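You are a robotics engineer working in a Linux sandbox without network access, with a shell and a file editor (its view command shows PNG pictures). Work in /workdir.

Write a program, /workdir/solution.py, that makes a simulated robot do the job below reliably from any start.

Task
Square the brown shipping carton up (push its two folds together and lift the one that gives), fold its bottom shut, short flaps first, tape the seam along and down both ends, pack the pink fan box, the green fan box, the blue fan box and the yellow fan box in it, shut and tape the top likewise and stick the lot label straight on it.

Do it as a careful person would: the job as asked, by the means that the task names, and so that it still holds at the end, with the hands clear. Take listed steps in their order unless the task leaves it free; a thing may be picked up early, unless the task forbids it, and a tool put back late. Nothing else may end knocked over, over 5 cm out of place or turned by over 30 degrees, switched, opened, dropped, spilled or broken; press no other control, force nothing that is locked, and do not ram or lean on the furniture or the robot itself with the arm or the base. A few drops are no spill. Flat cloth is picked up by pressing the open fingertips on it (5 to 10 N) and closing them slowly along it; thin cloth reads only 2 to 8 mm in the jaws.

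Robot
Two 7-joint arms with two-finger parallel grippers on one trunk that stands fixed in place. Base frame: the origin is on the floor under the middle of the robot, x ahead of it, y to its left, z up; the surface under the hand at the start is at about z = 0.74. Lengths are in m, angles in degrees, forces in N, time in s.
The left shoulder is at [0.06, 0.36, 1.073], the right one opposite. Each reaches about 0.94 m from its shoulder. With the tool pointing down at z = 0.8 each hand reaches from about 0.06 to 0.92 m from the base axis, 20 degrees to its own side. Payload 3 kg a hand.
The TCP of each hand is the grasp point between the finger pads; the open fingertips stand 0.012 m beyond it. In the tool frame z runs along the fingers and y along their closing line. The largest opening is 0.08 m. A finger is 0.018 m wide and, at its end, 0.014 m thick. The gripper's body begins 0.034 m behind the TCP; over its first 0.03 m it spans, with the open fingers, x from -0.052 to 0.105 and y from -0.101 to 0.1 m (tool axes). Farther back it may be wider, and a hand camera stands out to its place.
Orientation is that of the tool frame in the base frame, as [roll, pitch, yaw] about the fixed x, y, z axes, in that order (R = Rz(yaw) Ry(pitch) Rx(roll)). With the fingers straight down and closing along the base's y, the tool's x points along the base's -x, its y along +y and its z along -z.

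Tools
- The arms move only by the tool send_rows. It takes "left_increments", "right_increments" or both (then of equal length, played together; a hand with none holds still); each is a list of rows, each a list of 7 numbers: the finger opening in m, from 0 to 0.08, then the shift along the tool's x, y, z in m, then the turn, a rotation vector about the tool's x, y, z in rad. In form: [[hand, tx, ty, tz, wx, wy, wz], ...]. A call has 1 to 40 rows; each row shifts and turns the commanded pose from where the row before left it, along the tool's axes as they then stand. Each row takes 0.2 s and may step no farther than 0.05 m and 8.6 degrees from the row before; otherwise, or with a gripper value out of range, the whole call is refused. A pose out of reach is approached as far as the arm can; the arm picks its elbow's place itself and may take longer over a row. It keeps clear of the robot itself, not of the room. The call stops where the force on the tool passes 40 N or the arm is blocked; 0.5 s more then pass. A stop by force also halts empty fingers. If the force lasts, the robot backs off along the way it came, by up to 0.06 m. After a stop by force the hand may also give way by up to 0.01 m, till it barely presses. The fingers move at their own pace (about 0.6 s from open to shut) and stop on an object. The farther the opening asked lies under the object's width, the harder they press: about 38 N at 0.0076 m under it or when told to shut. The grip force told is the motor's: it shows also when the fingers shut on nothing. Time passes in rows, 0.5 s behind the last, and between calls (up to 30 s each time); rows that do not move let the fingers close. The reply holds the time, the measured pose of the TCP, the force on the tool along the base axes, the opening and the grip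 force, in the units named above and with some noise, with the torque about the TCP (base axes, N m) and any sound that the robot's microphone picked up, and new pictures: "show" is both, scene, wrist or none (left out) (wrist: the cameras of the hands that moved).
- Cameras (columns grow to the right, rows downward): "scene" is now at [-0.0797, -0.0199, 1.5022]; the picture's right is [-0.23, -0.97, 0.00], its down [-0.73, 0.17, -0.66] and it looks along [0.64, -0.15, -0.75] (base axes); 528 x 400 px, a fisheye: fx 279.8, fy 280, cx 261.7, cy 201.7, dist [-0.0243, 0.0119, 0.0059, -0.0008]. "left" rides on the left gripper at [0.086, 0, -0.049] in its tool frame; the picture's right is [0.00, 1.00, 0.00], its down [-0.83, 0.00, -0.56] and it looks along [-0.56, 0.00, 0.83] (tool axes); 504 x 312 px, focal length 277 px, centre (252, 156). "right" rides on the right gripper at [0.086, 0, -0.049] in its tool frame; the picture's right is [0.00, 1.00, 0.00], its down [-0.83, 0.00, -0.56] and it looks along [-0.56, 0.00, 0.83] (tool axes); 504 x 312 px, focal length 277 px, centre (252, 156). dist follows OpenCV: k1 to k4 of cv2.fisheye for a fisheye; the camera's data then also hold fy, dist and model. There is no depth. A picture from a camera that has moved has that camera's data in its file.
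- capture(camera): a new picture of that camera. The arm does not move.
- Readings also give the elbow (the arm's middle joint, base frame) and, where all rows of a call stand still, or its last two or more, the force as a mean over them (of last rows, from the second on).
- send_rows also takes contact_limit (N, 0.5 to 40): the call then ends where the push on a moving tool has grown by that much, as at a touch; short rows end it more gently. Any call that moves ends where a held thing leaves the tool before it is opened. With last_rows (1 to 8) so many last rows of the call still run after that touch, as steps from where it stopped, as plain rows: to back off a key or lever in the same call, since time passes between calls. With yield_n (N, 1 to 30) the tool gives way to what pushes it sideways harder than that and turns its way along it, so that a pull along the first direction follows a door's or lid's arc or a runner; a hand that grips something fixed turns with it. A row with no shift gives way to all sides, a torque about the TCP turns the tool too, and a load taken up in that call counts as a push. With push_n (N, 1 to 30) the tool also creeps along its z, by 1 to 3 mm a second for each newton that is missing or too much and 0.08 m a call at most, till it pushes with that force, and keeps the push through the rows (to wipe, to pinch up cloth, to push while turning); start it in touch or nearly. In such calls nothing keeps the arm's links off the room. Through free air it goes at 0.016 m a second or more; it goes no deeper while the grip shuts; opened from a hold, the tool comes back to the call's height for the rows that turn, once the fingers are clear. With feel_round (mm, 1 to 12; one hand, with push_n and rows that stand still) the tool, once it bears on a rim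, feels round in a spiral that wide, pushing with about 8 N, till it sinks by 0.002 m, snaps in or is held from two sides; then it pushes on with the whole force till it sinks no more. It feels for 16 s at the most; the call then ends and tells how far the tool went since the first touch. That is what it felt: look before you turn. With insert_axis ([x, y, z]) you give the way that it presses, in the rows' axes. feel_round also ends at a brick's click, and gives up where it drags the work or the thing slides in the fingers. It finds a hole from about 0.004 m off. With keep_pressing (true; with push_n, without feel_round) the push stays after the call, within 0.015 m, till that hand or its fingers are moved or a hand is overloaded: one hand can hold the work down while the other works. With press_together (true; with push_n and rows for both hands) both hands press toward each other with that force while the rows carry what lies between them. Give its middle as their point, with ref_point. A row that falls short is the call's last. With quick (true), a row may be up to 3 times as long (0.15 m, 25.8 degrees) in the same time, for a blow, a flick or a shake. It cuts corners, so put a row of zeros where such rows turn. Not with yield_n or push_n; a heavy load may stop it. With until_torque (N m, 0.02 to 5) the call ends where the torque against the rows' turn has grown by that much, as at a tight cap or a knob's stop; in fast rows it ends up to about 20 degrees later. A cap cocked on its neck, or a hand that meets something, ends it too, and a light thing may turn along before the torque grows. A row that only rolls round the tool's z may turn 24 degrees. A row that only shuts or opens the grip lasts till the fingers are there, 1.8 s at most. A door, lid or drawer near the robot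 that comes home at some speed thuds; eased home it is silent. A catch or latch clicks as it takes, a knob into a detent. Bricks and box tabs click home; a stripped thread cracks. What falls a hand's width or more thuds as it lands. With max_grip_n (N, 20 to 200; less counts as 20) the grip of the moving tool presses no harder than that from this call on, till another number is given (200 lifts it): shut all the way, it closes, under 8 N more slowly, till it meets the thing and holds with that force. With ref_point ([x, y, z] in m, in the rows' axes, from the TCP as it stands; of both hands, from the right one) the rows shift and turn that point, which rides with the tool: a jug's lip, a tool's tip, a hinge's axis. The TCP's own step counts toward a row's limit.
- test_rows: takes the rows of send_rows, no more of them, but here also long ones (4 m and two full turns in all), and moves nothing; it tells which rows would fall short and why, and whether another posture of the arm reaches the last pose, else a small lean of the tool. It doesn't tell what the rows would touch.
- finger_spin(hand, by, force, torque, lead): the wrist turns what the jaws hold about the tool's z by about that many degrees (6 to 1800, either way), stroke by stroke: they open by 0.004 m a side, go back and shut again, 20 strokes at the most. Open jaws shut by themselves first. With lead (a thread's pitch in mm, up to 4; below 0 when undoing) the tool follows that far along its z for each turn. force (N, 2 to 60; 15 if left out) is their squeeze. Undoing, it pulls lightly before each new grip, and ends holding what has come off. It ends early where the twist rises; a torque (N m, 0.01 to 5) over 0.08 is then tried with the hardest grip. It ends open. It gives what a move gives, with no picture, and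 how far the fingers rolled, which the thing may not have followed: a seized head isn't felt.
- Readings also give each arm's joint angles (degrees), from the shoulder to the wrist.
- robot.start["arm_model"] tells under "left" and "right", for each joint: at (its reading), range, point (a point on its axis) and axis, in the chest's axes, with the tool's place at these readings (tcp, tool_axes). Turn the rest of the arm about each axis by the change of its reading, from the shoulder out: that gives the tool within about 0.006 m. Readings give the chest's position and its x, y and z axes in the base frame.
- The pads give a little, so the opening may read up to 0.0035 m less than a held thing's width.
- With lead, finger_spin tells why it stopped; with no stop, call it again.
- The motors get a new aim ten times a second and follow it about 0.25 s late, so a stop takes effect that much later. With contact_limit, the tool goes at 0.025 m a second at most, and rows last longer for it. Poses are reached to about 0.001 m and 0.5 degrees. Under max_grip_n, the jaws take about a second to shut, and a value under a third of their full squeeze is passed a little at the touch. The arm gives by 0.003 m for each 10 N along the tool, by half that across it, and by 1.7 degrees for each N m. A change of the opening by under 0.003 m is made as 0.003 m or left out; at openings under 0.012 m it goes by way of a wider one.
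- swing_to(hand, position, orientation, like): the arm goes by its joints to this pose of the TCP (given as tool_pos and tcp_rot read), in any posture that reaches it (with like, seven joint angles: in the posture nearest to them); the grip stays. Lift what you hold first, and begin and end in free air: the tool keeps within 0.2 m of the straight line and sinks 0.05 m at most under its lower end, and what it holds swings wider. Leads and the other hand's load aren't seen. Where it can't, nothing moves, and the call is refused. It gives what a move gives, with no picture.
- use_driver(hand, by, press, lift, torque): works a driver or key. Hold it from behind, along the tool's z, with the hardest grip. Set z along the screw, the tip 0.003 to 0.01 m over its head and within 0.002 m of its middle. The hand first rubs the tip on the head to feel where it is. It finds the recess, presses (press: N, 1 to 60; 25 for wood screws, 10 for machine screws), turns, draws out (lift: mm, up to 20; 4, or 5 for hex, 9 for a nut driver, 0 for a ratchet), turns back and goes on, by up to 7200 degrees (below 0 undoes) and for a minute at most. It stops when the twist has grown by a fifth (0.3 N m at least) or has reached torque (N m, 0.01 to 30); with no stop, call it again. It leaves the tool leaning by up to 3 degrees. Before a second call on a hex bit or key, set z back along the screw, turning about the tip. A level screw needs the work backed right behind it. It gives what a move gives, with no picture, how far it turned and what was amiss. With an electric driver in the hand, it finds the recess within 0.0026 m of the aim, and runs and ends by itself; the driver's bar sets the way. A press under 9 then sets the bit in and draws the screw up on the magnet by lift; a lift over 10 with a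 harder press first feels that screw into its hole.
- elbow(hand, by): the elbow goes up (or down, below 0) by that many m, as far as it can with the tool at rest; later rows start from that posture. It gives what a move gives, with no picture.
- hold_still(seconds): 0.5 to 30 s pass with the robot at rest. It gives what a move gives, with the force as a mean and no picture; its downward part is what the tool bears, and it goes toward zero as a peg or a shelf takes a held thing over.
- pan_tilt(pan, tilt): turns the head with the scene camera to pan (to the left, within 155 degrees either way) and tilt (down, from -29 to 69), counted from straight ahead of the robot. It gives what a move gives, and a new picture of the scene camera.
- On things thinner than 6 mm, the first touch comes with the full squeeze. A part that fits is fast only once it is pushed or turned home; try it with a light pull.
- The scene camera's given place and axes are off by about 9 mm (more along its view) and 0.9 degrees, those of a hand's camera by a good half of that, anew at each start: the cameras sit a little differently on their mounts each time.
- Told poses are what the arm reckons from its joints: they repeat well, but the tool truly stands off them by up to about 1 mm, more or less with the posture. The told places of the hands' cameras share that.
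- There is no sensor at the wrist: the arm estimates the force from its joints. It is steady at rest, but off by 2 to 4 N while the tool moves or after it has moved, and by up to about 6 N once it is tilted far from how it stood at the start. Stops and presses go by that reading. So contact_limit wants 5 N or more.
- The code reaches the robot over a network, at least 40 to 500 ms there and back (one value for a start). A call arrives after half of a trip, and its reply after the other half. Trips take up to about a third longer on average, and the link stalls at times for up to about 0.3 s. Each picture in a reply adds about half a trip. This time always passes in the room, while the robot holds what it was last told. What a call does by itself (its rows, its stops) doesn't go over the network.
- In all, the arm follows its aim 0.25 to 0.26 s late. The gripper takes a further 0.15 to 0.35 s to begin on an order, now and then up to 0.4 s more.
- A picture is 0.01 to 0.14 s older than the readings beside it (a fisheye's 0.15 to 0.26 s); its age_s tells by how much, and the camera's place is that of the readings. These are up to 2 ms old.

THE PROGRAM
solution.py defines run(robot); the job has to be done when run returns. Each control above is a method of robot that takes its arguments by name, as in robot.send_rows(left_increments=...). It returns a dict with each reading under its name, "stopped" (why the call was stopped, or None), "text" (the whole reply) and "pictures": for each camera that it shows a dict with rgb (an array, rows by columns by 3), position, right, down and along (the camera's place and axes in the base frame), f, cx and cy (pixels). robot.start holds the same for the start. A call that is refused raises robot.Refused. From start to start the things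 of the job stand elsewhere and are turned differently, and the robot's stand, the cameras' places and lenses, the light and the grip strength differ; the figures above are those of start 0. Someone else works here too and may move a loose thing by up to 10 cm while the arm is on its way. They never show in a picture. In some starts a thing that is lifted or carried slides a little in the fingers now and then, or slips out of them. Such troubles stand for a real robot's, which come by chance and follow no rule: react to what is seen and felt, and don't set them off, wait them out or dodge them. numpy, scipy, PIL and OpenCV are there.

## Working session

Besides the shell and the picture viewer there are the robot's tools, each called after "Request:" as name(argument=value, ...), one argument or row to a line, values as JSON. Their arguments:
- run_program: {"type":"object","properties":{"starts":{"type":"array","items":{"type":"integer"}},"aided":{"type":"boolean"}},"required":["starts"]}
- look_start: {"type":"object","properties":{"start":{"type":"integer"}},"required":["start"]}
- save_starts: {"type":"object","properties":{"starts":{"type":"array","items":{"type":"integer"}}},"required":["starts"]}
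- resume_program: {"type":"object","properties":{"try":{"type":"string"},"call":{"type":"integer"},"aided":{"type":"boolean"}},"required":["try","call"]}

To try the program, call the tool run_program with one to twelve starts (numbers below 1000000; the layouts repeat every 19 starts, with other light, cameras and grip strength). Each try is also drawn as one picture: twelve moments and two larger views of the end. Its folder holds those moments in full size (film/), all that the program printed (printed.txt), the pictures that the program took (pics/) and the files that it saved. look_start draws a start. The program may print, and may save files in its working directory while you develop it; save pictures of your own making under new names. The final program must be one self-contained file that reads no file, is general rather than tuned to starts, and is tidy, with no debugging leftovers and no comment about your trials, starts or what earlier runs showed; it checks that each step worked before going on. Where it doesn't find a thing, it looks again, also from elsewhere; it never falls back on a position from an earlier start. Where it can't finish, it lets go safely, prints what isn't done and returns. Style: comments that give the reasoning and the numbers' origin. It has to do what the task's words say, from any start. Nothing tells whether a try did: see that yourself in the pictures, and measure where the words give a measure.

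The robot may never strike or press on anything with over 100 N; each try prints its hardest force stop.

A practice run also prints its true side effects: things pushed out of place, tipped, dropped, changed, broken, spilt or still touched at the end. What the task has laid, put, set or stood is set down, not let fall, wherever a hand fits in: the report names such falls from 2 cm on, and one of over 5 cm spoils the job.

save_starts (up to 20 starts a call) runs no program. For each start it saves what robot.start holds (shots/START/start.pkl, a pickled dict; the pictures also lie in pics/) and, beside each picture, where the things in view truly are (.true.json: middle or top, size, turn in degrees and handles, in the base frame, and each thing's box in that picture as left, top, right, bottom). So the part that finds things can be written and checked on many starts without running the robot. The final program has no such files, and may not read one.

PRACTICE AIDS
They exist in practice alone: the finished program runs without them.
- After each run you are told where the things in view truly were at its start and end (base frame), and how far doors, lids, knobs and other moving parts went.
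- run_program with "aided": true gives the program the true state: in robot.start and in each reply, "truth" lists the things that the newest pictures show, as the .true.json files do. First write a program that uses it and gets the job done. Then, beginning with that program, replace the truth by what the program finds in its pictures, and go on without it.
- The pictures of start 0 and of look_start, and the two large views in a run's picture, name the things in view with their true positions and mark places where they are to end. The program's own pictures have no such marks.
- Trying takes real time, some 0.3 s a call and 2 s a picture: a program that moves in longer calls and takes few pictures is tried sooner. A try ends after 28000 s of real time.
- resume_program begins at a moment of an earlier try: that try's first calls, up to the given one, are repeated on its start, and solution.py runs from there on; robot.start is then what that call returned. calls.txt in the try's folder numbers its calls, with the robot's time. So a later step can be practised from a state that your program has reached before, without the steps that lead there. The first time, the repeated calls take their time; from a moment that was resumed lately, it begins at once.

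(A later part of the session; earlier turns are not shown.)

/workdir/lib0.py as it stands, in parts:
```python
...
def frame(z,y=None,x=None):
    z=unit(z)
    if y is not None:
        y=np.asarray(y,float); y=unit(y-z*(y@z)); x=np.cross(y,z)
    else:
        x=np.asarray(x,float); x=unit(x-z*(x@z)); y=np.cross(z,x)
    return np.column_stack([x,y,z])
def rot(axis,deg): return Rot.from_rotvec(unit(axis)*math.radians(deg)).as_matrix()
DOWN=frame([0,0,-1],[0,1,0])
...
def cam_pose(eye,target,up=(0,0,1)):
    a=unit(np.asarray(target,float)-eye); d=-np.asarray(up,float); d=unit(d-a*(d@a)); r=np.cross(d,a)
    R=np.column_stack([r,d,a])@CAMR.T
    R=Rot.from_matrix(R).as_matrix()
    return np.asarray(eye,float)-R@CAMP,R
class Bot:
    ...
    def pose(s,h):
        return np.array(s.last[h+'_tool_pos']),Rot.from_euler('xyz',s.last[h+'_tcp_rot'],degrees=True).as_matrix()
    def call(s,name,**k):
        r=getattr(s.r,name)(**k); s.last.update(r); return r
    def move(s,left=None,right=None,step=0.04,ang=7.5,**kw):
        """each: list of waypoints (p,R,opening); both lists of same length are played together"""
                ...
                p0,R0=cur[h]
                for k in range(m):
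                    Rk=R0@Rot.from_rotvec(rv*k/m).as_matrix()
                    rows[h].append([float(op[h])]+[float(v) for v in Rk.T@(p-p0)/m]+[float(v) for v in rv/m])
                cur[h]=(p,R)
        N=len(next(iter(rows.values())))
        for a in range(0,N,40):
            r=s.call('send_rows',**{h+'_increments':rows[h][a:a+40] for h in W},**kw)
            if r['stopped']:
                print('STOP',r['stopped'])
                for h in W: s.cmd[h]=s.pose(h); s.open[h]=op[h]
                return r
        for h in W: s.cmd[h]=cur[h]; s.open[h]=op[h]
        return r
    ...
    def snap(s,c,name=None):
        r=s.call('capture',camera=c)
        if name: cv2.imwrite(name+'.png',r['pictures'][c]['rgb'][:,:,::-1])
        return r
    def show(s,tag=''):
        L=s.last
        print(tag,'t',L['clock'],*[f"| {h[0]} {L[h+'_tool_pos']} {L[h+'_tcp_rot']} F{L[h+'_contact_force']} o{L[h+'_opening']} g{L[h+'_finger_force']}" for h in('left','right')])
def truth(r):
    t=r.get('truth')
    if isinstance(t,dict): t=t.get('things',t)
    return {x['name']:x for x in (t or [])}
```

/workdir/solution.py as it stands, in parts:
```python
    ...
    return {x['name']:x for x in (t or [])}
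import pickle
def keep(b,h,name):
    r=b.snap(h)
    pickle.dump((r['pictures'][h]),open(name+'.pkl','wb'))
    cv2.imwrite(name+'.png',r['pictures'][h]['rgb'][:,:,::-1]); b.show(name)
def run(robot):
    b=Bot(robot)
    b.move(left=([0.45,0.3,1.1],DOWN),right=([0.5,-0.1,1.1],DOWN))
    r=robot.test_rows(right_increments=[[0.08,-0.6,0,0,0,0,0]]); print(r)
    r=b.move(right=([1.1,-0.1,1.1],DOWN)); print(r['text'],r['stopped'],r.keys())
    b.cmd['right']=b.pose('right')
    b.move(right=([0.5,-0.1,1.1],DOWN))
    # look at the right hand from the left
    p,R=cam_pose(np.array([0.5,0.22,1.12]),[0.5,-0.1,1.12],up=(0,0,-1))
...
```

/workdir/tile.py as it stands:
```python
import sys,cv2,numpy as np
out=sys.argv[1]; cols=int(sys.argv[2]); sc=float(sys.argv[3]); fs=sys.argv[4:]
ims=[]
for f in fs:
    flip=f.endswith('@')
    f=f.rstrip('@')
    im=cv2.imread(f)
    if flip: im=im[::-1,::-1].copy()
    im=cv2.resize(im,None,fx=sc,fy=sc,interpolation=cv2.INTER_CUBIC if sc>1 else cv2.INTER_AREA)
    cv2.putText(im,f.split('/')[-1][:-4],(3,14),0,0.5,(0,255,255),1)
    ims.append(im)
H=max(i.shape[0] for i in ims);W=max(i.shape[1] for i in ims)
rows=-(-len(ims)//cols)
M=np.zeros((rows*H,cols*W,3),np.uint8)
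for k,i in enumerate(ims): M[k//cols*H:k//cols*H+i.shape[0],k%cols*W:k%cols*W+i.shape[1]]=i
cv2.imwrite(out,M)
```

Request:
run_program(
  starts=[4],
)

```text
start 4: the program ran to its end; ended at 53 s after 30 calls; force stops 0; side effects: none; picture: runs/005_start4/film.png
truly, at the start (base frame, m): brown shipping carton middle [0.545, -0.085, 0.742], turned -90.0 degrees; pink fan box middle [0.51, 0.115, 0.759], turned 0.0 degrees; brown shipping carton inside top [0.5, -0.085, 0.828], turned -90.0 degrees; green fan box middle [0.643, 0.307, 0.759], turned 76.0 degrees; blue fan box middle [0.512, 0.334, 0.759], turned 163.0 degrees; yellow fan box middle [0.744, 0.33, 0.759], turned -110.0 degrees; lot label middle [0.695, 0.13, 0.815], turned -90.0 degrees; brown shipping carton left wall middle [0.545, -0.05, 0.749], turned to 2.0 degrees (shut 90.0, open 0.0); brown shipping carton left bottom flap middle [0.455, -0.05, 0.749], turned to 0.0 degrees (shut 90.0, open 0.0); brown shipping carton front bottom flap middle [0.451, -0.085, 0.742], turned to 0.0 degrees (shut 90.0, open 0.0); brown shipping carton left top flap middle [0.635, -0.05, 0.749], turned to 0.0 degrees (shut 90.0, open 0.0); brown shipping carton back wall middle [0.545, -0.255, 0.752], turned to 178.0 degrees (shut 90.0, open 0.0); brown shipping carton front top flap middle [0.639, -0.085, 0.742], turned to 0.0 degrees (shut 90.0, open 0.0); brown shipping carton back bottom flap middle [0.451, -0.255, 0.752], turned to 0.0 degrees (shut 90.0, open 0.0); brown shipping carton back top flap middle [0.639, -0.255, 0.752], turned to 0.0 degrees (shut 90.0, open 0.0); label feeder middle [0.721, 0.13, 0.777], turned -90.0 degrees
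truly, at the end (base frame, m): pink fan box middle [0.51, 0.115, 0.759], turned 0.0 degrees; brown shipping carton inside top [0.5, -0.085, 0.828], turned -90.0 degrees; green fan box middle [0.643, 0.307, 0.759], turned 76.0 degrees; blue fan box middle [0.512, 0.334, 0.759], turned 163.0 degrees; yellow fan box middle [0.744, 0.33, 0.759], turned -110.0 degrees; lot label middle [0.695, 0.13, 0.815], turned -90.0 degrees; brown shipping carton back top flap middle [0.639, -0.255, 0.752], turned to 0.0 degrees (shut 90.0, open 0.0); leaflet middle [0.939, -0.2, 0.873], turned -90.0 degrees; brown shipping carton left top flap middle [0.635, -0.05, 0.749], turned to 0.0 degrees (shut 90.0, open 0.0); brown shipping carton back wall middle [0.545, -0.255, 0.752], turned to 178.0 degrees (shut 90.0, open 0.0); brown shipping carton left wall middle [0.545, -0.05, 0.749], turned to 2.0 degrees (shut 90.0, open 0.0); brown shipping carton back bottom flap middle [0.451, -0.255, 0.752], turned to 0.0 degrees (shut 90.0, open 0.0); brown shipping carton front bottom flap middle [0.451, -0.085, 0.742], turned to 0.0 degrees (shut 90.0, open 0.0); label feeder middle [0.721, 0.13, 0.777], turned -90.0 degrees; red tape gun middle [0.589, -0.511, 0.769], turned 10.0 degrees; brown shipping carton left bottom flap middle [0.455, -0.05, 0.749], turned to 0.0 degrees (shut 90.0, open 0.0)
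truly, parts that move: brown shipping carton left wall turns from 90 (shut) to 0 (open) degrees: 2 at the start, 2 to 2 on the way, 2 at the end; brown shipping carton left bottom flap turns from 90 (shut) to 0 (open) degrees: 0 at the start, 0 to 0 on the way, 0 at the end; brown shipping carton front bottom flap turns from 90 (shut) to 0 (open) degrees: 0 at the start, 0 to 0 on the way, 0 at the end; brown shipping carton left top flap turns from 90 (shut) to 0 (open) degrees: 0 at the start, 0 to 0 on the way, 0 at the end; brown shipping carton back wall turns from 90 (shut) to 0 (open) degrees: 178 at the start, 178 to 178 on the way, 178 at the end; brown shipping carton front top flap turns from 90 (shut) to 0 (open) degrees: 0 at the start, 0 to 0 on the way, 0 at the end; brown shipping carton back bottom flap turns from 90 (shut) to 0 (open) degrees: 0 at the start, 0 to 0 on the way, 0 at the end; brown shipping carton back top flap turns from 90 (shut) to 0 (open) degrees: 0 at the start, 0 to 0 on the way, 0 at the end
 [0.761, -0.1994, 0.7526] [180.0, 0.1, 179.9] F[0.5, 0.1, -0.3] o0.0 g31.5
down t 43.4 | l [0.4504, 0.3003, 1.1006] [179.8, 0.2, 179.7] F[-2.4, 2.5, -1.4] o0.0801 g0.2 | r [0.761, -0.1994, 0.7526] [180.0, 0.1, 179.9] F[-0.2, -0.2, 1.7] o0.0 g31.7
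still t 44.8 | l [0.4504, 0.3003, 1.1006] [179.8, 0.2, 179.7] F[-2.3, 2.5, -1.3] o0.0801 g0.0 | r [0.761, -0.1994, 0.7526] [180.0, 0.1, 179.9] F[0.1, 0.0, 2.2] o0.0 g31.6
down t 45.8 | l [0.4503, 0.3003, 1.1006] [179.8, 0.2, 179.7] F[-2.4, 2.6, -1.2] o0.0801 g0.1 | r [0.761, -0.1994, 0.7526] [180.0, 0.1, 179.9] F[-0.9, -0.4, 3.9] o0.0 g32.4
still t 47.1 | l [0.4503, 0.3003, 1.1006] [179.8, 0.2, 179.7] F[-2.3, 2.5, -1.2] o0.0801 g0.0 | r [0.761, -0.1994, 0.7526] [180.0, 0.1, 179.9] F[-0.9, -0.3, 4.1] o0.0 g31.8
down t 48.2 | l [0.4503, 0.3004, 1.1006] [179.8, 0.2, 179.7] F[-2.3, 2.5, -1.3] o0.0801 g0.2 | r [0.761, -0.1994, 0.7526] [180.0, 0.0, 179.9] F[-1.7, -0.5, 5.6] o0.0 g31.7
still t 49.4 | l [0.4503, 0.3003, 1.1006] [179.8, 0.2, 179.7] F[-2.3, 2.5, -1.3] o0.0801 g0.1 | r [0.761, -0.1994, 0.7526] [180.0, 0.0, 179.9] F[-1.8, -0.5, 6.0] o0.0 g31.6
down t 50.5 | l [0.4502, 0.3004, 1.1007] [179.8, 0.2, 179.7] F[-2.3, 2.5, -1.3] o0.0801 g0.0 | r [0.761, -0.1994, 0.7526] [180.0, 0.0, 179.9] F[-2.8, -0.8, 7.8] o0.0 g32.0
still t 51.9 | l [0.4502, 0.3004, 1.1007] [179.8, 0.2, 179.7] F[-2.3, 2.5, -1.3] o0.0801 g0.0 | r [0.761, -0.1994, 0.7526] [180.0, 0.0, 179.9] F[-2.7, -0.7, 7.8] o0.0 g32.1
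clock: 51.9
left_tool_pos: [0.4502, 0.3004, 1.1007]
left_tcp_rot: [179.8, 0.2, 179.7]
left_contact_force: [-2.3, 2.5, -1.3]
left_mean force: [-2.37, 2.5, -1.24]
left_wrist_torque: [-0.25, -0.15, -0.1]
left_opening: 0.0801
left_finger_force: 0.0
left_joint angles: [4.6, -28.5, 3.8, 142.7, 1.8, 65.5, 6.9]
left_elbow: [-0.0189, 0.3611, 1.39]
right_tool_pos: [0.761, -0.1994, 0.7526]
right_tcp_rot: [180.0, 0.0, 179.9]
right_contact_force: [-2.7, -0.7, 7.8]
right_mean force: [-2.68, -0.78, 7.8]
right_wrist_torque: [0.13, 0.32, 0.07]
right_opening: 0.0
right_finger_force: 32.1
right_joint angles: [13.8, 55.9, -1.2, 80.8, 1.5, 43.3, 12.2]
right_elbow: [0.359, -0.2882, 1.182]
right joints allow a turn about the tool's z of: [120.0, -250.0]
chest position: [-0.0003, 0.0, 1.0729]
chest axes: [[1.0, 0.0, 0.0003], [0.0, 1.0, 0.0], [-0.0003, 0.0, 1.0]]
head pan, tilt: [2.6, 51.6]
up t 53.1 | l [0.4504, 0.3004, 1.1006] [179.8, 0.2, 179.7] F[-2.1, 2.2, -1.9] o0.0801 g0.0 | r [0.7608, -0.2, 0.7683] [180.0, 0.1, 179.9] F[1.3, -0.1, -1.4] o0.0 g31.8
```

```bash
cd /workdir/runs/005_start4; head -60 printed.txt | cut -c1-900; python3 /workdir/tile.py /workdir/v/a.png 2 1.8 h0.png@ h1.png@ h2.png@ h3.png@
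```

```text
{'stopped': None, 'text': 'right hand would fall short: row 1 (row 1: the arm is stretched; short by 0.317 m and 0.0 degrees; no clear posture reaches the last pose from here)', 'right hand would fall short': 'row 1 (row 1: the arm is stretched; short by 0.317 m and 0.0 degrees; no clear posture reaches the last pose from here)', 'pictures': {}}
clock: 4.9
left_tool_pos: [0.4503, 0.2996, 1.1003]
left_tcp_rot: [-180.0, 0.0, 180.0]
left_contact_force: [-0.8, 1.2, -1.0]
left_wrist_torque: [-0.09, -0.3, 0.15]
left_opening: 0.0801
left_finger_force: 0.0
left_joint angles: [4.9, -28.3, 3.5, 142.6, 1.8, 65.7, 7.2]
left_elbow: [-0.017, 0.3609, 1.3899]
right_tool_pos: [0.783, -0.101, 1.0998]
right_tcp_rot: [180.0, -0.1, -179.9]
right_contact_force: [0.1, -0.6, -0.4]
right_wrist_torque: [0.08, 0.15, -0.1]
right_opening: 0.0801
right_finger_force: 0.0
right_joint angles: [19.2, 55.6, 1.8, 28.3, -1.5, 96.3, 19.9]
right_elbow: [0.349, -0.2569, 1.1838]
right hand out of reach, approached as far as the arm can: row 8 (row 8: the arm is stretched; short by 0.037 m and 0.0 degrees)
right joints allow a turn about the tool's z of: [100.0, -230.0]
chest position: [-0.0, 0.0, 1.0729]
chest axes: [[1.0, 0.0, 0.0], [0.0, 1.0, 0.0], [0.0, 0.0, 1.0]]
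head pan, tilt: [2.6, 51.6] None dict_keys(['stopped', 'text', 'clock', 'left_tool_pos', 'left_tcp_rot', 'left_contact_force', 'left_wrist_torque', 'left_opening', 'left_finger_force', 'left_joint angles', 'left_elbow', 'right_tool_pos', 'right_tcp_rot', 'right_contact_force', 'right_wrist_torque', 'right_opening', 'right_finger_force', 'right_joint angles', 'right_elbow', 'right hand out of reach, approached as far as the arm can', "right joints allow a turn about the tool's z of", 'chest position', 'chest axes', 'head pan, tilt', 'pictures'])
h0 t 11.6 | l [0.4997, 0.131, 1.1638] [179.9, 55.9, 89.9] F[-2.1, 2.7, -0.8] o0.0801 g0.1 | r [0.5002, -0.0992, 1.0993] [-180.0, 0.0, -179.9] F[0.9, -0.7, -0.4] o0.0801 g0.0
h1 t 15.5 | l [0.5, 0.1309, 1.1641] [179.8, 55.9, 89.8] F[-2.6, 2.7, -1.5] o0.0801 g0.0 | r [0.4999, -0.0987, 1.0994] [-179.7, -0.1, -90.1] F[1.0, -0.2, -0.8] o0.0801 g0.1
h2 t 20.4 | l [0.5002, 0.131, 1.164] [179.8, 55.9, 89.8] F[-2.4, 2.7, -1.6] o0.0801 g0.0 | r [0.5001, -0.0987, 1.0995] [-179.8, -0.1, -90.1] F[1.4, 0.0, -1.0] o0.0 g33.4
h3 t 26.7 | l [0.5001, 0.131, 1.1636] [179.8, 55.9, 89.8] F[-0.5, 2.4, -0.6] o0.0801 g0.1 | r [0.5001, -0.0998, 1.0987] [-62.8, -89.9, -27.1] F[1.1, -1.5, -2.7] o0.0801 g0.0
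STOP stopped in row 9 (right hand): the force on the tool changed by as much as was asked; the commanded pose now lies on the row's line, as far along as the tool got
clock: 38.3
left_tool_pos: [0.4505, 0.3003, 1.1006]
left_tcp_rot: [179.8, 0.2, 179.7]
left_contact_force: [-2.4, 2.5, -1.2]
left_wrist_torque: [-0.25, -0.17, -0.11]
left_opening: 0.0801
left_finger_force: 0.1
left_joint angles: [4.6, -28.5, 3.8, 142.7, 1.8, 65.5, 6.9]
left_elbow: [-0.0189, 0.3611, 1.39]
right_tool_pos: [0.761, -0.1994, 0.7526]
right_tcp_rot: [180.0, 0.1, 179.9]
right_contact_force: [0.5, 0.0, -0.3]
right_wrist_torque: [0.16, 0.21, 0.07]
right_opening: 0.0
right_finger_force: 31.9
right_joint angles: [13.9, 55.8, -1.2, 80.9, 1.5, 43.2, 12.2]
right_elbow: [0.359, -0.2882, 1.182]
right joints allow a turn about the tool's z of: [120.0, -250.0]
chest position: [-0.0, 0.0, 1.0729]
chest axes: [[1.0, 0.0, 0.0], [0.0, 1.0, 0.0], [0.0, 0.0, 1.0]]
head pan, tilt: [2.6, 51.6]
stopped in row 9 (right hand): the force on the tool changed by as much as was asked; the commanded pose now lies on the row's line, as far along as the tool got
still t 39.7 | l [0.4505, 0.3003, 1.1006] [179.8, 0.2, 179.7] F[-2.4, 2.5, -1.3] o0.0801 g0.0 | r [0.761, -0.1994, 0.7526] [180.0, 0.1, 179.9] F[0.5, 0.1, -0.3] o0.0 g32.0
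still t 41.0 | l [0.4505, 0.3003, 1.1006] [179.8, 0.2, 179.7] F[-2.3, 2.6, -1.2] o0.0801 g0.1 | r [0.761, -0.1994, 0.7526] [180.0, 0.1, 179.9] F[0.5, 0.0, -0.3] o0.0 g32.1
still t 42.3 | l [0.4505, 0.3003, 1.1006] [179.8, 0.2, 179.7] F[-2.4, 2.4, -1.2] o0.0801 g0.1 | r [0.761, -0.1994, 0.7526] [180.0, 0.1, 179.9] F[0.5, 0.1, -0.3] o0.0 g31.5
down t 43.4 | l [0.4504, 0.3003, 1.1006] [179.8, 0.2, 179.7] F[-2.4, 2.5, -1.4] o0.0801 g0.2 | r [0.761, -0.1994, 0.7526] [180.0, 0.1, 179.9] F[-0.2, -0.2, 1.7] o0.0 g31.7
still t 44.8 | l [0.4504, 0.3003, 1.1006] [179.8, 0.2, 179.7] F[-2.3, 2.5, -1.3] o0.0801 g0.0 | r [0.761, -0.1994, 0.7526] [180.0, 0.1, 179.9] F[0.1, 0.0, 2.2] o0.0 g31.6
down t 45.8 | l [0.4503, 0.3003, 1.1006] [179.8, 0.2, 179.7] F[-2.4, 2.6, -1.2] o0.0801 g0.1 | r [0.761, -0.1994, 0.7526] [180.0, 0.1, 179.9] F[-0.9, -0.4, 3.9] o0.0 g32.4
still t 47.1 | l [0.4503, 0.3003, 1.1006] [179.8, 0.2, 179.7] F[-2.3, 2.5, -1.2] o0.0801 g0.0 | r [0.761, -0.1994, 0.7526] [180.0, 0.1, 179.9] F[-0.9, -0.3, 4.1] o0.0 g31.8
down t 48.2 | l [0.4503, 0.3004, 1.1006] [179.8, 0.2, 179.7] F[-2.3, 2.5, -1.3] o0.0801 g0.2 | r [0.761, -0.1994, 0.7526] [180.0, 0.0, 179.9] F[-1.7, -0.5, 5.6] o0.0 g31.7
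still t 49.4 | l [0.4503, 0.3003, 1.1006] [179.8, 0.2, 179.7] F[-2.3, 2.5, -1.3] o0.0801 g0.1 | r [0.761, -0.1994, 0.7526] [180.0, 0.0, 179.9] F[-1.8, -0.5, 6.0] o0.0 g31.6
down t 50.5 | l [0.4502, 0.3004, 1.1007] [179.8, 0.2, 179.7] F[-2.3, 2.5, -1.3] o0.0801 g0.0 | r [0.761, -0.1994, 0.7526] [180.0, 0.0, 179.9] F[-2.8, -0.8, 7.8] o0.0 g32.0
```

View /workdir/v/a.png

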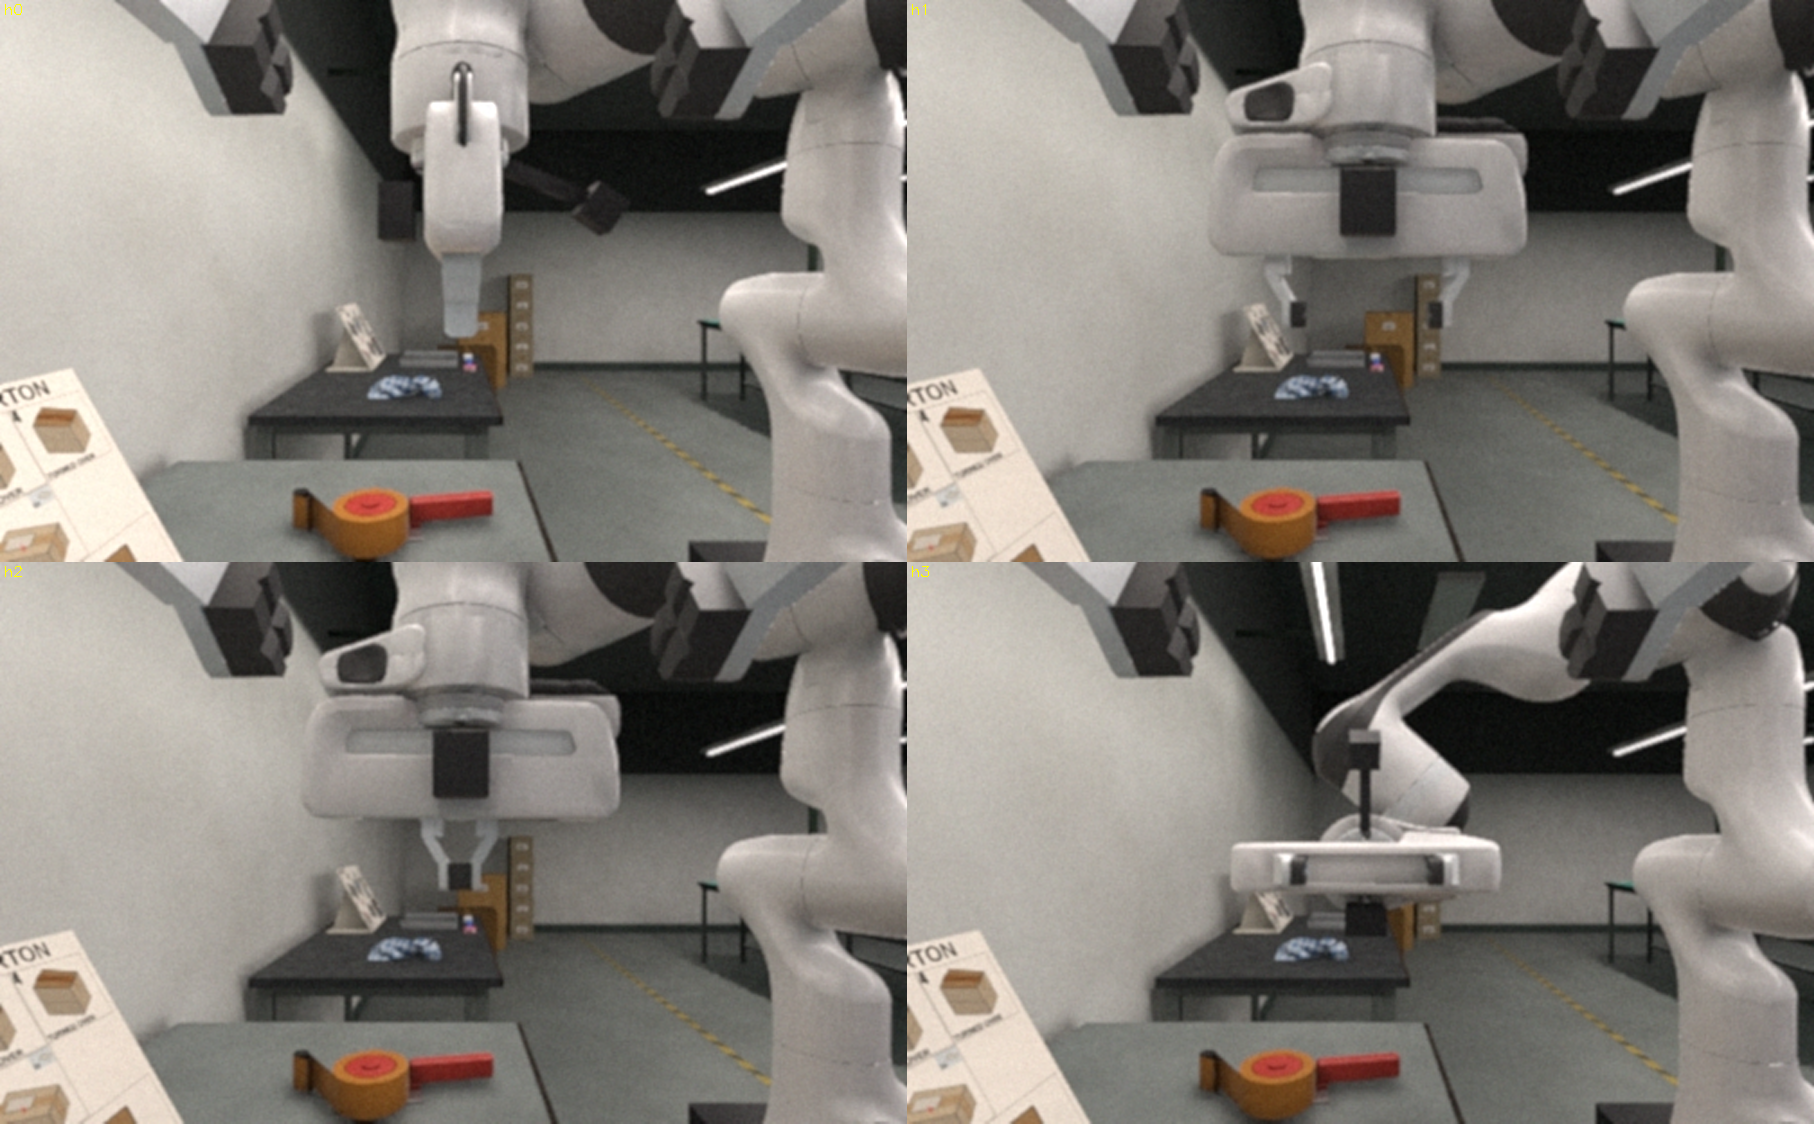

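```bash
cd /workdir; python3 - <<'E'
s=open('lib0.py').read()
s=s.replace("""            if r['stopped']:
                print('STOP',r['stopped'])""","""            short=[k+': '+str(v) for k,v in r.items() if 'reach' in k or 'short' in k]
            if r['stopped'] or short:
                print('STOP',r['stopped'],short)""")
s+='''
import pickle
def keep(b,h,name):
    r=b.snap(h)
    pickle.dump((r['pictures'][h]),open(name+'.pkl','wb'))
    cv2.imwrite(name+'.png',r['pictures'][h]['rgb'][:,:,::-1]); return r
def angles(r):
    T=truth(r)
    s=' '.join(f"{n.replace('brown shipping carton ','').replace(' flap','').replace(' ','_')}={t['now']}" for n,t in T.items() if 'now' in t)
    c=T.get('brown shipping carton')
    return s+(f" C{c['centre']} yaw{c['yaw']} tilt{c['tilt']}" if c else '')
Z=np.array([0,0,1.]);X=np.array([1.,0,0]);Y=np.array([0,1.,0])
'''
open('lib0.py','w').write(s)
E
cat > e1.py <<'E'
def run(robot):
    b=Bot(robot)
    x=0.545
    RL=frame([0,0,-1],x=[0,1,0]); RR=frame([0,0,-1],x=[0,-1,0])
    RL=rot(X,-20)@RL
    print(RL)
    tipL=np.array([x,0.035+0.011,0.745]); pl=tipL-RL[:,2]*0.012
    pr=np.array([x,-0.375-0.013,0.755])
    b.move(left=(pl+[0,0.01,0.12],RL,0.06),right=(pr+[0,-0.01,0.12],RR,0.06))
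    b.move(left=(pl+[0,0.01,0],RL),right=(pr+[0,-0.01,0],RR),step=0.02)
    b.move(left=(pl,RL),right=(pr,RR),step=0.003); b.show()
    print(angles(keep(b,'scene','s0')))
    b.move(right=(pr+[0,0.006,0],RR),step=0.002); b.show(); print(angles(b.snap('scene')))
    for a in (5,10,20,30,45,60,75):
        t=np.radians(a)
        p=np.array([x,-0.205-0.170*np.cos(t)-0.007,0.755-0.006+0.170*np.sin(t)])
        b.move(right=(p,RR),step=0.005); b.show(a); print(angles(keep(b,'scene',f's{a}')))
    b.move(right=(p+[0,-0.1,0.02],RR),step=0.01);  b.show(a); print(angles(keep(b,'scene',f'sr')))
    b.call('hold_still',seconds=5); print(angles(keep(b,'scene',f'sr2')))
E
cat lib0.py e1.py > solution.py
```

```text
(no output)
```

Request:
run_program(
  starts=[4],
  aided=true,
)

```text
start 4: the program ran to its end; ended at 39 s after 24 calls; force stops 0; side effects: pk label is still touched; picture: runs/006_start4/film.png
truly, at the start (base frame, m): brown shipping carton middle [0.545, -0.085, 0.742], turned -90.0 degrees; pink fan box middle [0.51, 0.115, 0.759], turned 0.0 degrees; brown shipping carton inside top [0.5, -0.085, 0.828], turned -90.0 degrees; green fan box middle [0.643, 0.307, 0.759], turned 76.0 degrees; blue fan box middle [0.512, 0.334, 0.759], turned 163.0 degrees; yellow fan box middle [0.744, 0.33, 0.759], turned -110.0 degrees; lot label middle [0.695, 0.13, 0.815], turned -90.0 degrees; brown shipping carton left wall middle [0.545, -0.05, 0.749], turned to 2.0 degrees (shut 90.0, open 0.0); brown shipping carton left bottom flap middle [0.455, -0.05, 0.749], turned to 0.0 degrees (shut 90.0, open 0.0); brown shipping carton front bottom flap middle [0.451, -0.085, 0.742], turned to 0.0 degrees (shut 90.0, open 0.0); brown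 shipping carton left top flap middle [0.635, -0.05, 0.749], turned to 0.0 degrees (shut 90.0, open 0.0); brown shipping carton back wall middle [0.545, -0.255, 0.752], turned to 178.0 degrees (shut 90.0, open 0.0); brown shipping carton front top flap middle [0.639, -0.085, 0.742], turned to 0.0 degrees (shut 90.0, open 0.0); brown shipping carton back bottom flap middle [0.451, -0.255, 0.752], turned to 0.0 degrees (shut 90.0, open 0.0); brown shipping carton back top flap middle [0.639, -0.255, 0.752], turned to 0.0 degrees (shut 90.0, open 0.0); label feeder middle [0.721, 0.13, 0.777], turned -90.0 degrees
truly, at the end (base frame, m): brown shipping carton middle [0.545, -0.083, 0.742], turned -90.0 degrees; pink fan box middle [0.51, 0.115, 0.759], turned 0.0 degrees; brown shipping carton inside top [0.5, -0.083, 0.828], turned -90.0 degrees; green fan box middle [0.643, 0.307, 0.759], turned 76.0 degrees; blue fan box middle [0.512, 0.334, 0.759], turned 163.0 degrees; yellow fan box middle [0.744, 0.33, 0.759], turned -110.0 degrees; lot label middle [0.695, 0.13, 0.815], turned -90.0 degrees; brown shipping carton left wall middle [0.545, -0.048, 0.749], turned to 2.0 degrees (shut 90.0, open 0.0); brown shipping carton left top flap middle [0.635, -0.048, 0.749], turned to 0.0 degrees (shut 90.0, open 0.0); brown shipping carton left bottom flap middle [0.455, -0.048, 0.749], turned to 0.0 degrees (shut 90.0, open 0.0); brown shipping carton front top flap middle [0.639, -0.083, 0.742], turned to 0.0 degrees (shut 90.0, open 0.0); brown shipping carton front bottom flap middle [0.451, -0.083, 0.742], turned to 0.0 degrees (shut 90.0, open 0.0); label feeder middle [0.721, 0.13, 0.777], turned -90.0 degrees; brown shipping carton right wall middle [0.545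, -0.288, 0.745], turned to 2.0 degrees (shut 90.0, open 0.0); brown shipping carton back wall middle [0.545, -0.253, 0.752], turned to 178.0 degrees (shut 90.0, open 0.0); brown shipping carton right bottom flap middle [0.455, -0.288, 0.745], turned to -0.0 degrees (shut 90.0, open 0.0)
truly, parts that move: brown shipping carton left wall turns from 90 (shut) to 0 (open) degrees: 2 at the start, 2 to 2 on the way, 2 at the end; brown shipping carton left bottom flap turns from 90 (shut) to 0 (open) degrees: 0 at the start, 0 to 0 on the way, 0 at the end; brown shipping carton front bottom flap turns from 90 (shut) to 0 (open) degrees: 0 at the start, 0 to 0 on the way, 0 at the end; brown shipping carton left top flap turns from 90 (shut) to 0 (open) degrees: 0 at the start, 0 to 0 on the way, 0 at the end; brown shipping carton back wall turns from 90 (shut) to 0 (open) degrees: 178 at the start, 178 to 178 on the way, 178 at the end; brown shipping carton front top flap turns from 90 (shut) to 0 (open) degrees: 0 at the start, 0 to 0 on the way, 0 at the end; brown shipping carton back bottom flap turns from 90 (shut) to 0 (open) degrees: 0 at the start, 0 to 0 on the way, 0 at the end; brown shipping carton back top flap turns from 90 (shut) to 0 (open) degrees: 0 at the start, 0 to 0 on the way, 0 at the end
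[0.545, -0.083, 0.742] yaw-90.0 tilt0
10 t 13.3 | l [0.5447, 0.0491, 0.7569] [179.7, 19.7, 89.7] F[0.3, 0.5, -0.4] o0.0599 g0.2 | r [0.5444, -0.3801, 0.7781] [180.0, 0.1, -89.8] F[1.0, 0.7, -0.1] o0.0599 g0.0
left_wall=2.0 back_wall=178.0 left_top=0.0 left_bottom=0.0 back_bottom=0.0 back_top=0.0 front_top=0.0 front_bottom=0.0 C[0.545, -0.083, 0.742] yaw-90.0 tilt0
20 t 16.1 | l [0.5447, 0.0492, 0.7569] [179.7, 19.7, 89.7] F[0.6, 0.1, -0.1] o0.0599 g0.0 | r [0.5441, -0.3722, 0.8065] [179.9, 0.1, -89.8] F[1.1, -1.1, -0.6] o0.0599 g0.2
left_wall=2.0 back_wall=178.0 left_top=0.0 left_bottom=0.0 back_bottom=0.0 back_top=0.0 front_top=0.0 front_bottom=0.0 C[0.545, -0.083, 0.742] yaw-90.0 tilt0
30 t 18.8 | l [0.5447, 0.0492, 0.7569] [179.7, 19.7, 89.7] F[0.1, 0.4, 0.5] o0.0599 g0.0 | r [0.5443, -0.3594, 0.8342] [180.0, 0.1, -89.8] F[0.9, -0.8, -1.0] o0.0599 g0.0
left_wall=2.0 left_top=0.0 left_bottom=0.0 back_wall=178.0 front_top=0.0 front_bottom=0.0 back_bottom=0.0 back_top=0.0 C[0.545, -0.083, 0.742] yaw-90.0 tilt0
45 t 22.0 | l [0.5448, 0.0492, 0.7569] [179.7, 19.7, 89.7] F[0.6, 0.5, -0.1] o0.0599 g0.0 | r [0.5443, -0.3326, 0.8694] [179.9, 0.1, -89.7] F[0.5, -0.5, -0.7] o0.0599 g0.0
left_wall=2.0 left_top=0.0 left_bottom=0.0 back_wall=178.0 front_top=0.0 front_bottom=0.0 back_bottom=0.0 back_top=0.0 C[0.545, -0.083, 0.742] yaw-90.0 tilt0
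60 t 25.2 | l [0.5448, 0.0492, 0.7569] [179.7, 19.7, 89.7] F[0.5, 0.3, 0.0] o0.0599 g0.1 | r [0.5444, -0.2975, 0.8958] [180.0, 0.1, -89.8] F[1.4, -0.8, -1.4] o0.0599 g0.0
left_wall=2.0 left_top=0.0 left_bottom=0.0 back_wall=178.0 front_top=0.0 front_bottom=0.0 back_bottom=0.0 back_top=0.0 C[0.545, -0.083, 0.742] yaw-90.0 tilt0
75 t 28.4 | l [0.5448, 0.0492, 0.7569] [179.7, 19.7, 89.7] F[0.2, 0.8, 0.1] o0.0599 g0.0 | r [0.5446, -0.2557, 0.9135] [179.9, 0.1, -89.8] F[1.3, -0.1, -1.6] o0.0599 g0.1
left_wall=2.0 left_top=0.0 left_bottom=0.0 back_wall=178.0 front_top=0.0 front_bottom=0.0 back_bottom=0.0 back_top=0.0 C[0.545, -0.083, 0.742] yaw-90.0 tilt0
75 t 32.0 | l [0.5448, 0.0492, 0.7569] [179.7, 19.7, 89.7] F[0.2, 0.9, 0.2] o0.0599 g0.1 | r [0.5445, -0.3558, 0.9328] [179.9, 0.1, -89.8] F[1.1, 0.2, -0.6] o0.0599 g0.0
left_wall=2.0 left_top=0.0 left_bottom=0.0 front_top=0.0 front_bottom=0.0 back_wall=178.0 back_bottom=0.0 back_top=0.0 C[0.545, -0.083, 0.742] yaw-90.0 tilt0
left_wall=2.0 left_top=0.0 left_bottom=0.0 front_top=0.0 front_bottom=0.0 back_wall=178.0 back_bottom=0.0 back_top=0.0 C[0.545, -0.083, 0.742] yaw-90.0 tilt0
```

```bash
cd /workdir; cat > e1.py <<'E'
def run(robot):
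    b=Bot(robot)
    x=0.52
    RL=frame([0,0,-1],x=[0,1,0]); RR=frame([0,0,-1],x=[0,-1,0])
    RL=rot(X,-15)@RL
    tipL=np.array([x,0.035+0.011,0.7445]); pl=tipL-RL[:,2]*0.012
    pr=np.array([x,-0.375-0.013,0.755])
    b.move(left=(pl+[0,0.01,0.12],RL,0.04),right=(pr+[0,-0.01,0.12],RR,0.04))
    b.move(left=(pl+[0,0.01,0],RL),right=(pr+[0,-0.01,0],RR),step=0.02)
    b.move(left=(pl,RL),right=(pr,RR),step=0.003); b.show()
    print(angles(keep(b,'scene','s0')))
    b.move(right=(pr+[0,0.03,0],RR),step=0.002,contact_limit=6); b.show(); print(angles(b.snap('scene')))
    p0=b.pose('right')[0]+[0,0.005,0]
    b.move(right=(p0,RR),step=0.002); b.show()
    for a in (5,10,20,30,45,60,75):
        t=np.radians(a)
        p=p0+np.array([0,0.170*(1-np.cos(t)),-0.006+0.170*np.sin(t)])
        b.move(right=(p,RR),step=0.005); b.show(a); print(angles(keep(b,'scene',f's{a}')))
    b.move(right=(p+[0,-0.1,0.02],RR),step=0.01);  b.show(a); print(angles(keep(b,'scene',f'sr')))
    b.call('hold_still',seconds=5); print(angles(keep(b,'scene',f'sr2')))
E
cat lib0.py e1.py > solution.py
```

```text
(no output)
```

Request:
run_program(
  starts=[4],
  aided=true,
)

```text
start 4: the program ran to its end; ended at 42 s after 25 calls; force stops 1, the hardest at 44 N; side effects: none; picture: runs/007_start4/film.png
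truly, at the start (base frame, m): brown shipping carton middle [0.545, -0.085, 0.742], turned -90.0 degrees; pink fan box middle [0.51, 0.115, 0.759], turned 0.0 degrees; brown shipping carton inside top [0.5, -0.085, 0.828], turned -90.0 degrees; green fan box middle [0.643, 0.307, 0.759], turned 76.0 degrees; blue fan box middle [0.512, 0.334, 0.759], turned 163.0 degrees; yellow fan box middle [0.744, 0.33, 0.759], turned -110.0 degrees; lot label middle [0.695, 0.13, 0.815], turned -90.0 degrees; brown shipping carton left wall middle [0.545, -0.05, 0.749], turned to 2.0 degrees (shut 90.0, open 0.0); brown shipping carton left bottom flap middle [0.455, -0.05, 0.749], turned to 0.0 degrees (shut 90.0, open 0.0); brown shipping carton front bottom flap middle [0.451, -0.085, 0.742], turned to 0.0 degrees (shut 90.0, open 0.0); brown shipping carton left top flap middle [0.635, -0.05, 0.749], turned to 0.0 degrees (shut 90.0, open 0.0); brown shipping carton back wall middle [0.545, -0.255, 0.752], turned to 178.0 degrees (shut 90.0, open 0.0); brown shipping carton front top flap middle [0.639, -0.085, 0.742], turned to 0.0 degrees (shut 90.0, open 0.0); brown shipping carton back bottom flap middle [0.451, -0.255, 0.752], turned to 0.0 degrees (shut 90.0, open 0.0); brown shipping carton back top flap middle [0.639, -0.255, 0.752], turned to 0.0 degrees (shut 90.0, open 0.0); label feeder middle [0.721, 0.13, 0.777], turned -90.0 degrees
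truly, at the end (base frame, m): brown shipping carton middle [0.548, -0.048, 0.742], turned -91.0 degrees; pink fan box middle [0.51, 0.115, 0.759], turned 0.0 degrees; brown shipping carton inside top [0.503, -0.048, 0.829], turned -91.0 degrees; green fan box middle [0.643, 0.307, 0.759], turned 76.0 degrees; blue fan box middle [0.512, 0.334, 0.759], turned 163.0 degrees; yellow fan box middle [0.744, 0.33, 0.759], turned -110.0 degrees; lot label middle [0.695, 0.13, 0.815], turned -90.0 degrees; brown shipping carton left wall middle [0.549, -0.013, 0.749], turned to 2.0 degrees (shut 90.0, open 0.0); brown shipping carton left bottom flap middle [0.459, -0.012, 0.749], turned to -1.2 degrees (shut 90.0, open 0.0); brown shipping carton front bottom flap middle [0.454, -0.047, 0.742], turned to 0.4 degrees (shut 90.0, open 0.0); brown shipping carton left top flap middle [0.639, -0.014, 0.749], turned to 0.4 degrees (shut 90.0, open 0.0); brown shipping carton front top flap middle [0.642, -0.049, 0.742], turned to -0.1 degrees (shut 90.0, open 0.0); brown shipping carton right wall middle [0.546, -0.253, 0.745], turned to 2.0 degrees (shut 90.0, open 0.0); label feeder middle [0.721, 0.13, 0.777], turned -90.0 degrees; brown shipping carton right bottom flap middle [0.456, -0.252, 0.745], turned to -0.0 degrees (shut 90.0, open 0.0); brown shipping carton back wall middle [0.546, -0.218, 0.752], turned to 178.0 degrees (shut 90.0, open 0.0)
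truly, parts that move: brown shipping carton left wall turns from 90 (shut) to 0 (open) degrees: 2 at the start, 2 to 2 on the way, 2 at the end; brown shipping carton left bottom flap turns from 90 (shut) to 0 (open) degrees: 0 at the start, -1.2 to 0.7 on the way, -1.2 at the end; brown shipping carton front bottom flap turns from 90 (shut) to 0 (open) degrees: 0 at the start, -0.5 to 0.4 on the way, 0.4 at the end; brown shipping carton left top flap turns from 90 (shut) to 0 (open) degrees: 0 at the start, 0 to 0.4 on the way, 0.4 at the end; brown shipping carton back wall turns from 90 (shut) to 0 (open) degrees: 178 at the start, 178 to 178 on the way, 178 at the end; brown shipping carton front top flap turns from 90 (shut) to 0 (open) degrees: 0 at the start, -0.1 to 0 on the way, -0.1 at the end; brown shipping carton back bottom flap turns from 90 (shut) to 0 (open) degrees: 0 at the start, 0 to 0.4 on the way, 0.4 at the end; brown shipping carton back top flap turns from 90 (shut) to 0 (open) degrees: 0 at the start, 0 to 0.6 on the way, 0.6 at the end
, 0.7774] [-179.7, -0.1, -90.1] F[1.4, -4.0, -1.3] o0.04 g0.3
left_wall=2.0 left_bottom=0.0 back_wall=178.0 front_bottom=0.0 back_bottom=0.0 left_top=0.0 front_top=0.0 back_top=0.0 C[0.547, -0.074, 0.748] yaw-90.0 tilt3
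20 t 18.4 | l [0.5201, 0.0512, 0.7591] [179.9, 14.9, 90.0] F[0.4, 8.4, 1.9] o0.04 g0.0 | r [0.5191, -0.3663, 0.8065] [-179.7, -0.2, -90.2] F[0.4, -11.0, -0.9] o0.04 g0.1
left_wall=2.0 left_bottom=0.2 back_wall=178.0 front_bottom=0.0 left_top=0.0 back_bottom=0.0 front_top=0.0 back_top=0.0 C[0.547, -0.071, 0.757] yaw-90.0 tilt7
30 t 21.0 | l [0.5205, 0.0526, 0.7602] [-180.0, 14.7, 90.0] F[0.1, 10.3, 6.0] o0.04 g0.0 | r [0.519, -0.3564, 0.8346] [-179.8, -0.3, -90.4] F[1.7, -18.0, 2.1] o0.04 g0.1
left_wall=2.0 left_bottom=0.3 back_wall=178.0 front_bottom=-0.1 left_top=0.0 back_bottom=0.0 front_top=0.0 back_top=0.0 C[0.547, -0.064, 0.765] yaw-90.0 tilt11
45 t 24.3 | l [0.522, 0.054, 0.7646] [179.9, 15.1, 90.5] F[-1.7, 16.1, 17.0] o0.0403 g0.9 | r [0.5197, -0.3341, 0.871] [-179.6, -0.4, -90.4] F[0.7, -30.3, 5.1] o0.04 g0.2
left_wall=2.0 left_bottom=0.7 front_bottom=-0.5 back_wall=178.0 left_top=0.0 back_bottom=0.0 front_top=0.0 back_top=0.0 C[0.548, -0.049, 0.776] yaw-91.0 tilt16
STOP stopped in row 4 (right hand): the force on the tool passed its limit at 44 N (the readings are from after the stop); the commanded pose is now the measured one []
60 t 26.6 | l [0.522, 0.0557, 0.7646] [-179.9, 15.1, 90.7] F[-0.9, 1.4, 0.6] o0.04 g0.1 | r [0.5193, -0.3257, 0.88] [-179.6, -0.6, -90.6] F[0.5, -0.1, -1.6] o0.04 g0.0
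left_wall=2.0 left_bottom=-1.2 front_bottom=0.4 left_top=0.4 front_top=-0.1 back_wall=178.0 back_bottom=0.4 back_top=0.6 C[0.548, -0.048, 0.742] yaw-91.0 tilt0
75 t 31.7 | l [0.5228, 0.0562, 0.7657] [179.8, 15.1, 90.6] F[-1.4, 1.2, -1.2] o0.04 g0.1 | r [0.5199, -0.247, 0.9141] [-179.9, -0.3, -90.3] F[0.8, 0.0, -1.0] o0.04 g0.0
left_wall=2.0 left_bottom=-1.2 front_bottom=0.4 left_top=0.4 front_top=-0.1 back_wall=178.0 back_bottom=0.4 back_top=0.6 C[0.548, -0.048, 0.742] yaw-91.0 tilt0
75 t 35.3 | l [0.5228, 0.0563, 0.7657] [179.8, 15.1, 90.6] F[-1.6, 1.6, -2.2] o0.04 g0.0 | r [0.5202, -0.3466, 0.9339] [-179.9, -0.2, -90.2] F[0.2, -0.1, -0.4] o0.04 g0.0
left_wall=2.0 left_bottom=-1.2 front_bottom=0.4 left_top=0.4 front_top=-0.1 back_wall=178.0 back_bottom=0.4 C[0.548, -0.048, 0.742] yaw-91.0 tilt0
left_wall=2.0 left_bottom=-1.2 front_bottom=0.4 left_top=0.4 front_top=-0.1 back_wall=178.0 back_bottom=0.4 C[0.548, -0.048, 0.742] yaw-91.0 tilt0
```

```bash
cd /workdir; cat > e1.py <<'E'
def run(robot):
    b=Bot(robot)
    b.move(left=([0.45,0.35,1.1],DOWN))
    for i,y in enumerate((-0.36,-0.17,0.02)):
        p,R=cam_pose(np.array([0.31,y,0.775]),[0.41,y,0.76],up=(0,0,-1))
        print(p,R)
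        b.move(right=[(p+[0,0,0.1],R),(p,R)]); b.show(); keep(b,'right',f'e{i}')
        b.move(right=(p+[0,0,0.05],R))
    p,R=cam_pose(np.array([0.545,-0.34,0.87]),[0.545,-0.35,0.75],up=(-1,0,0))
    b.move(right=[(p+[0,0,0.1],R),(p,R)]); b.show(); keep(b,'right',f'e3')
    p,R=cam_pose(np.array([0.45,-0.14,0.87]),[0.45,-0.14,0.75],up=(-1,0,0))
    b.move(right=[(p,R)]); b.show(); keep(b,'right',f'e4')
    p,R=cam_pose(np.array([0.45,0.0,0.87]),[0.45,0.0,0.75],up=(-1,0,0))
    b.move(right=[(p,R)]); b.show(); keep(b,'right',f'e5')
E
cat lib0.py e1.py > solution.py
```

```text
(no output)
```

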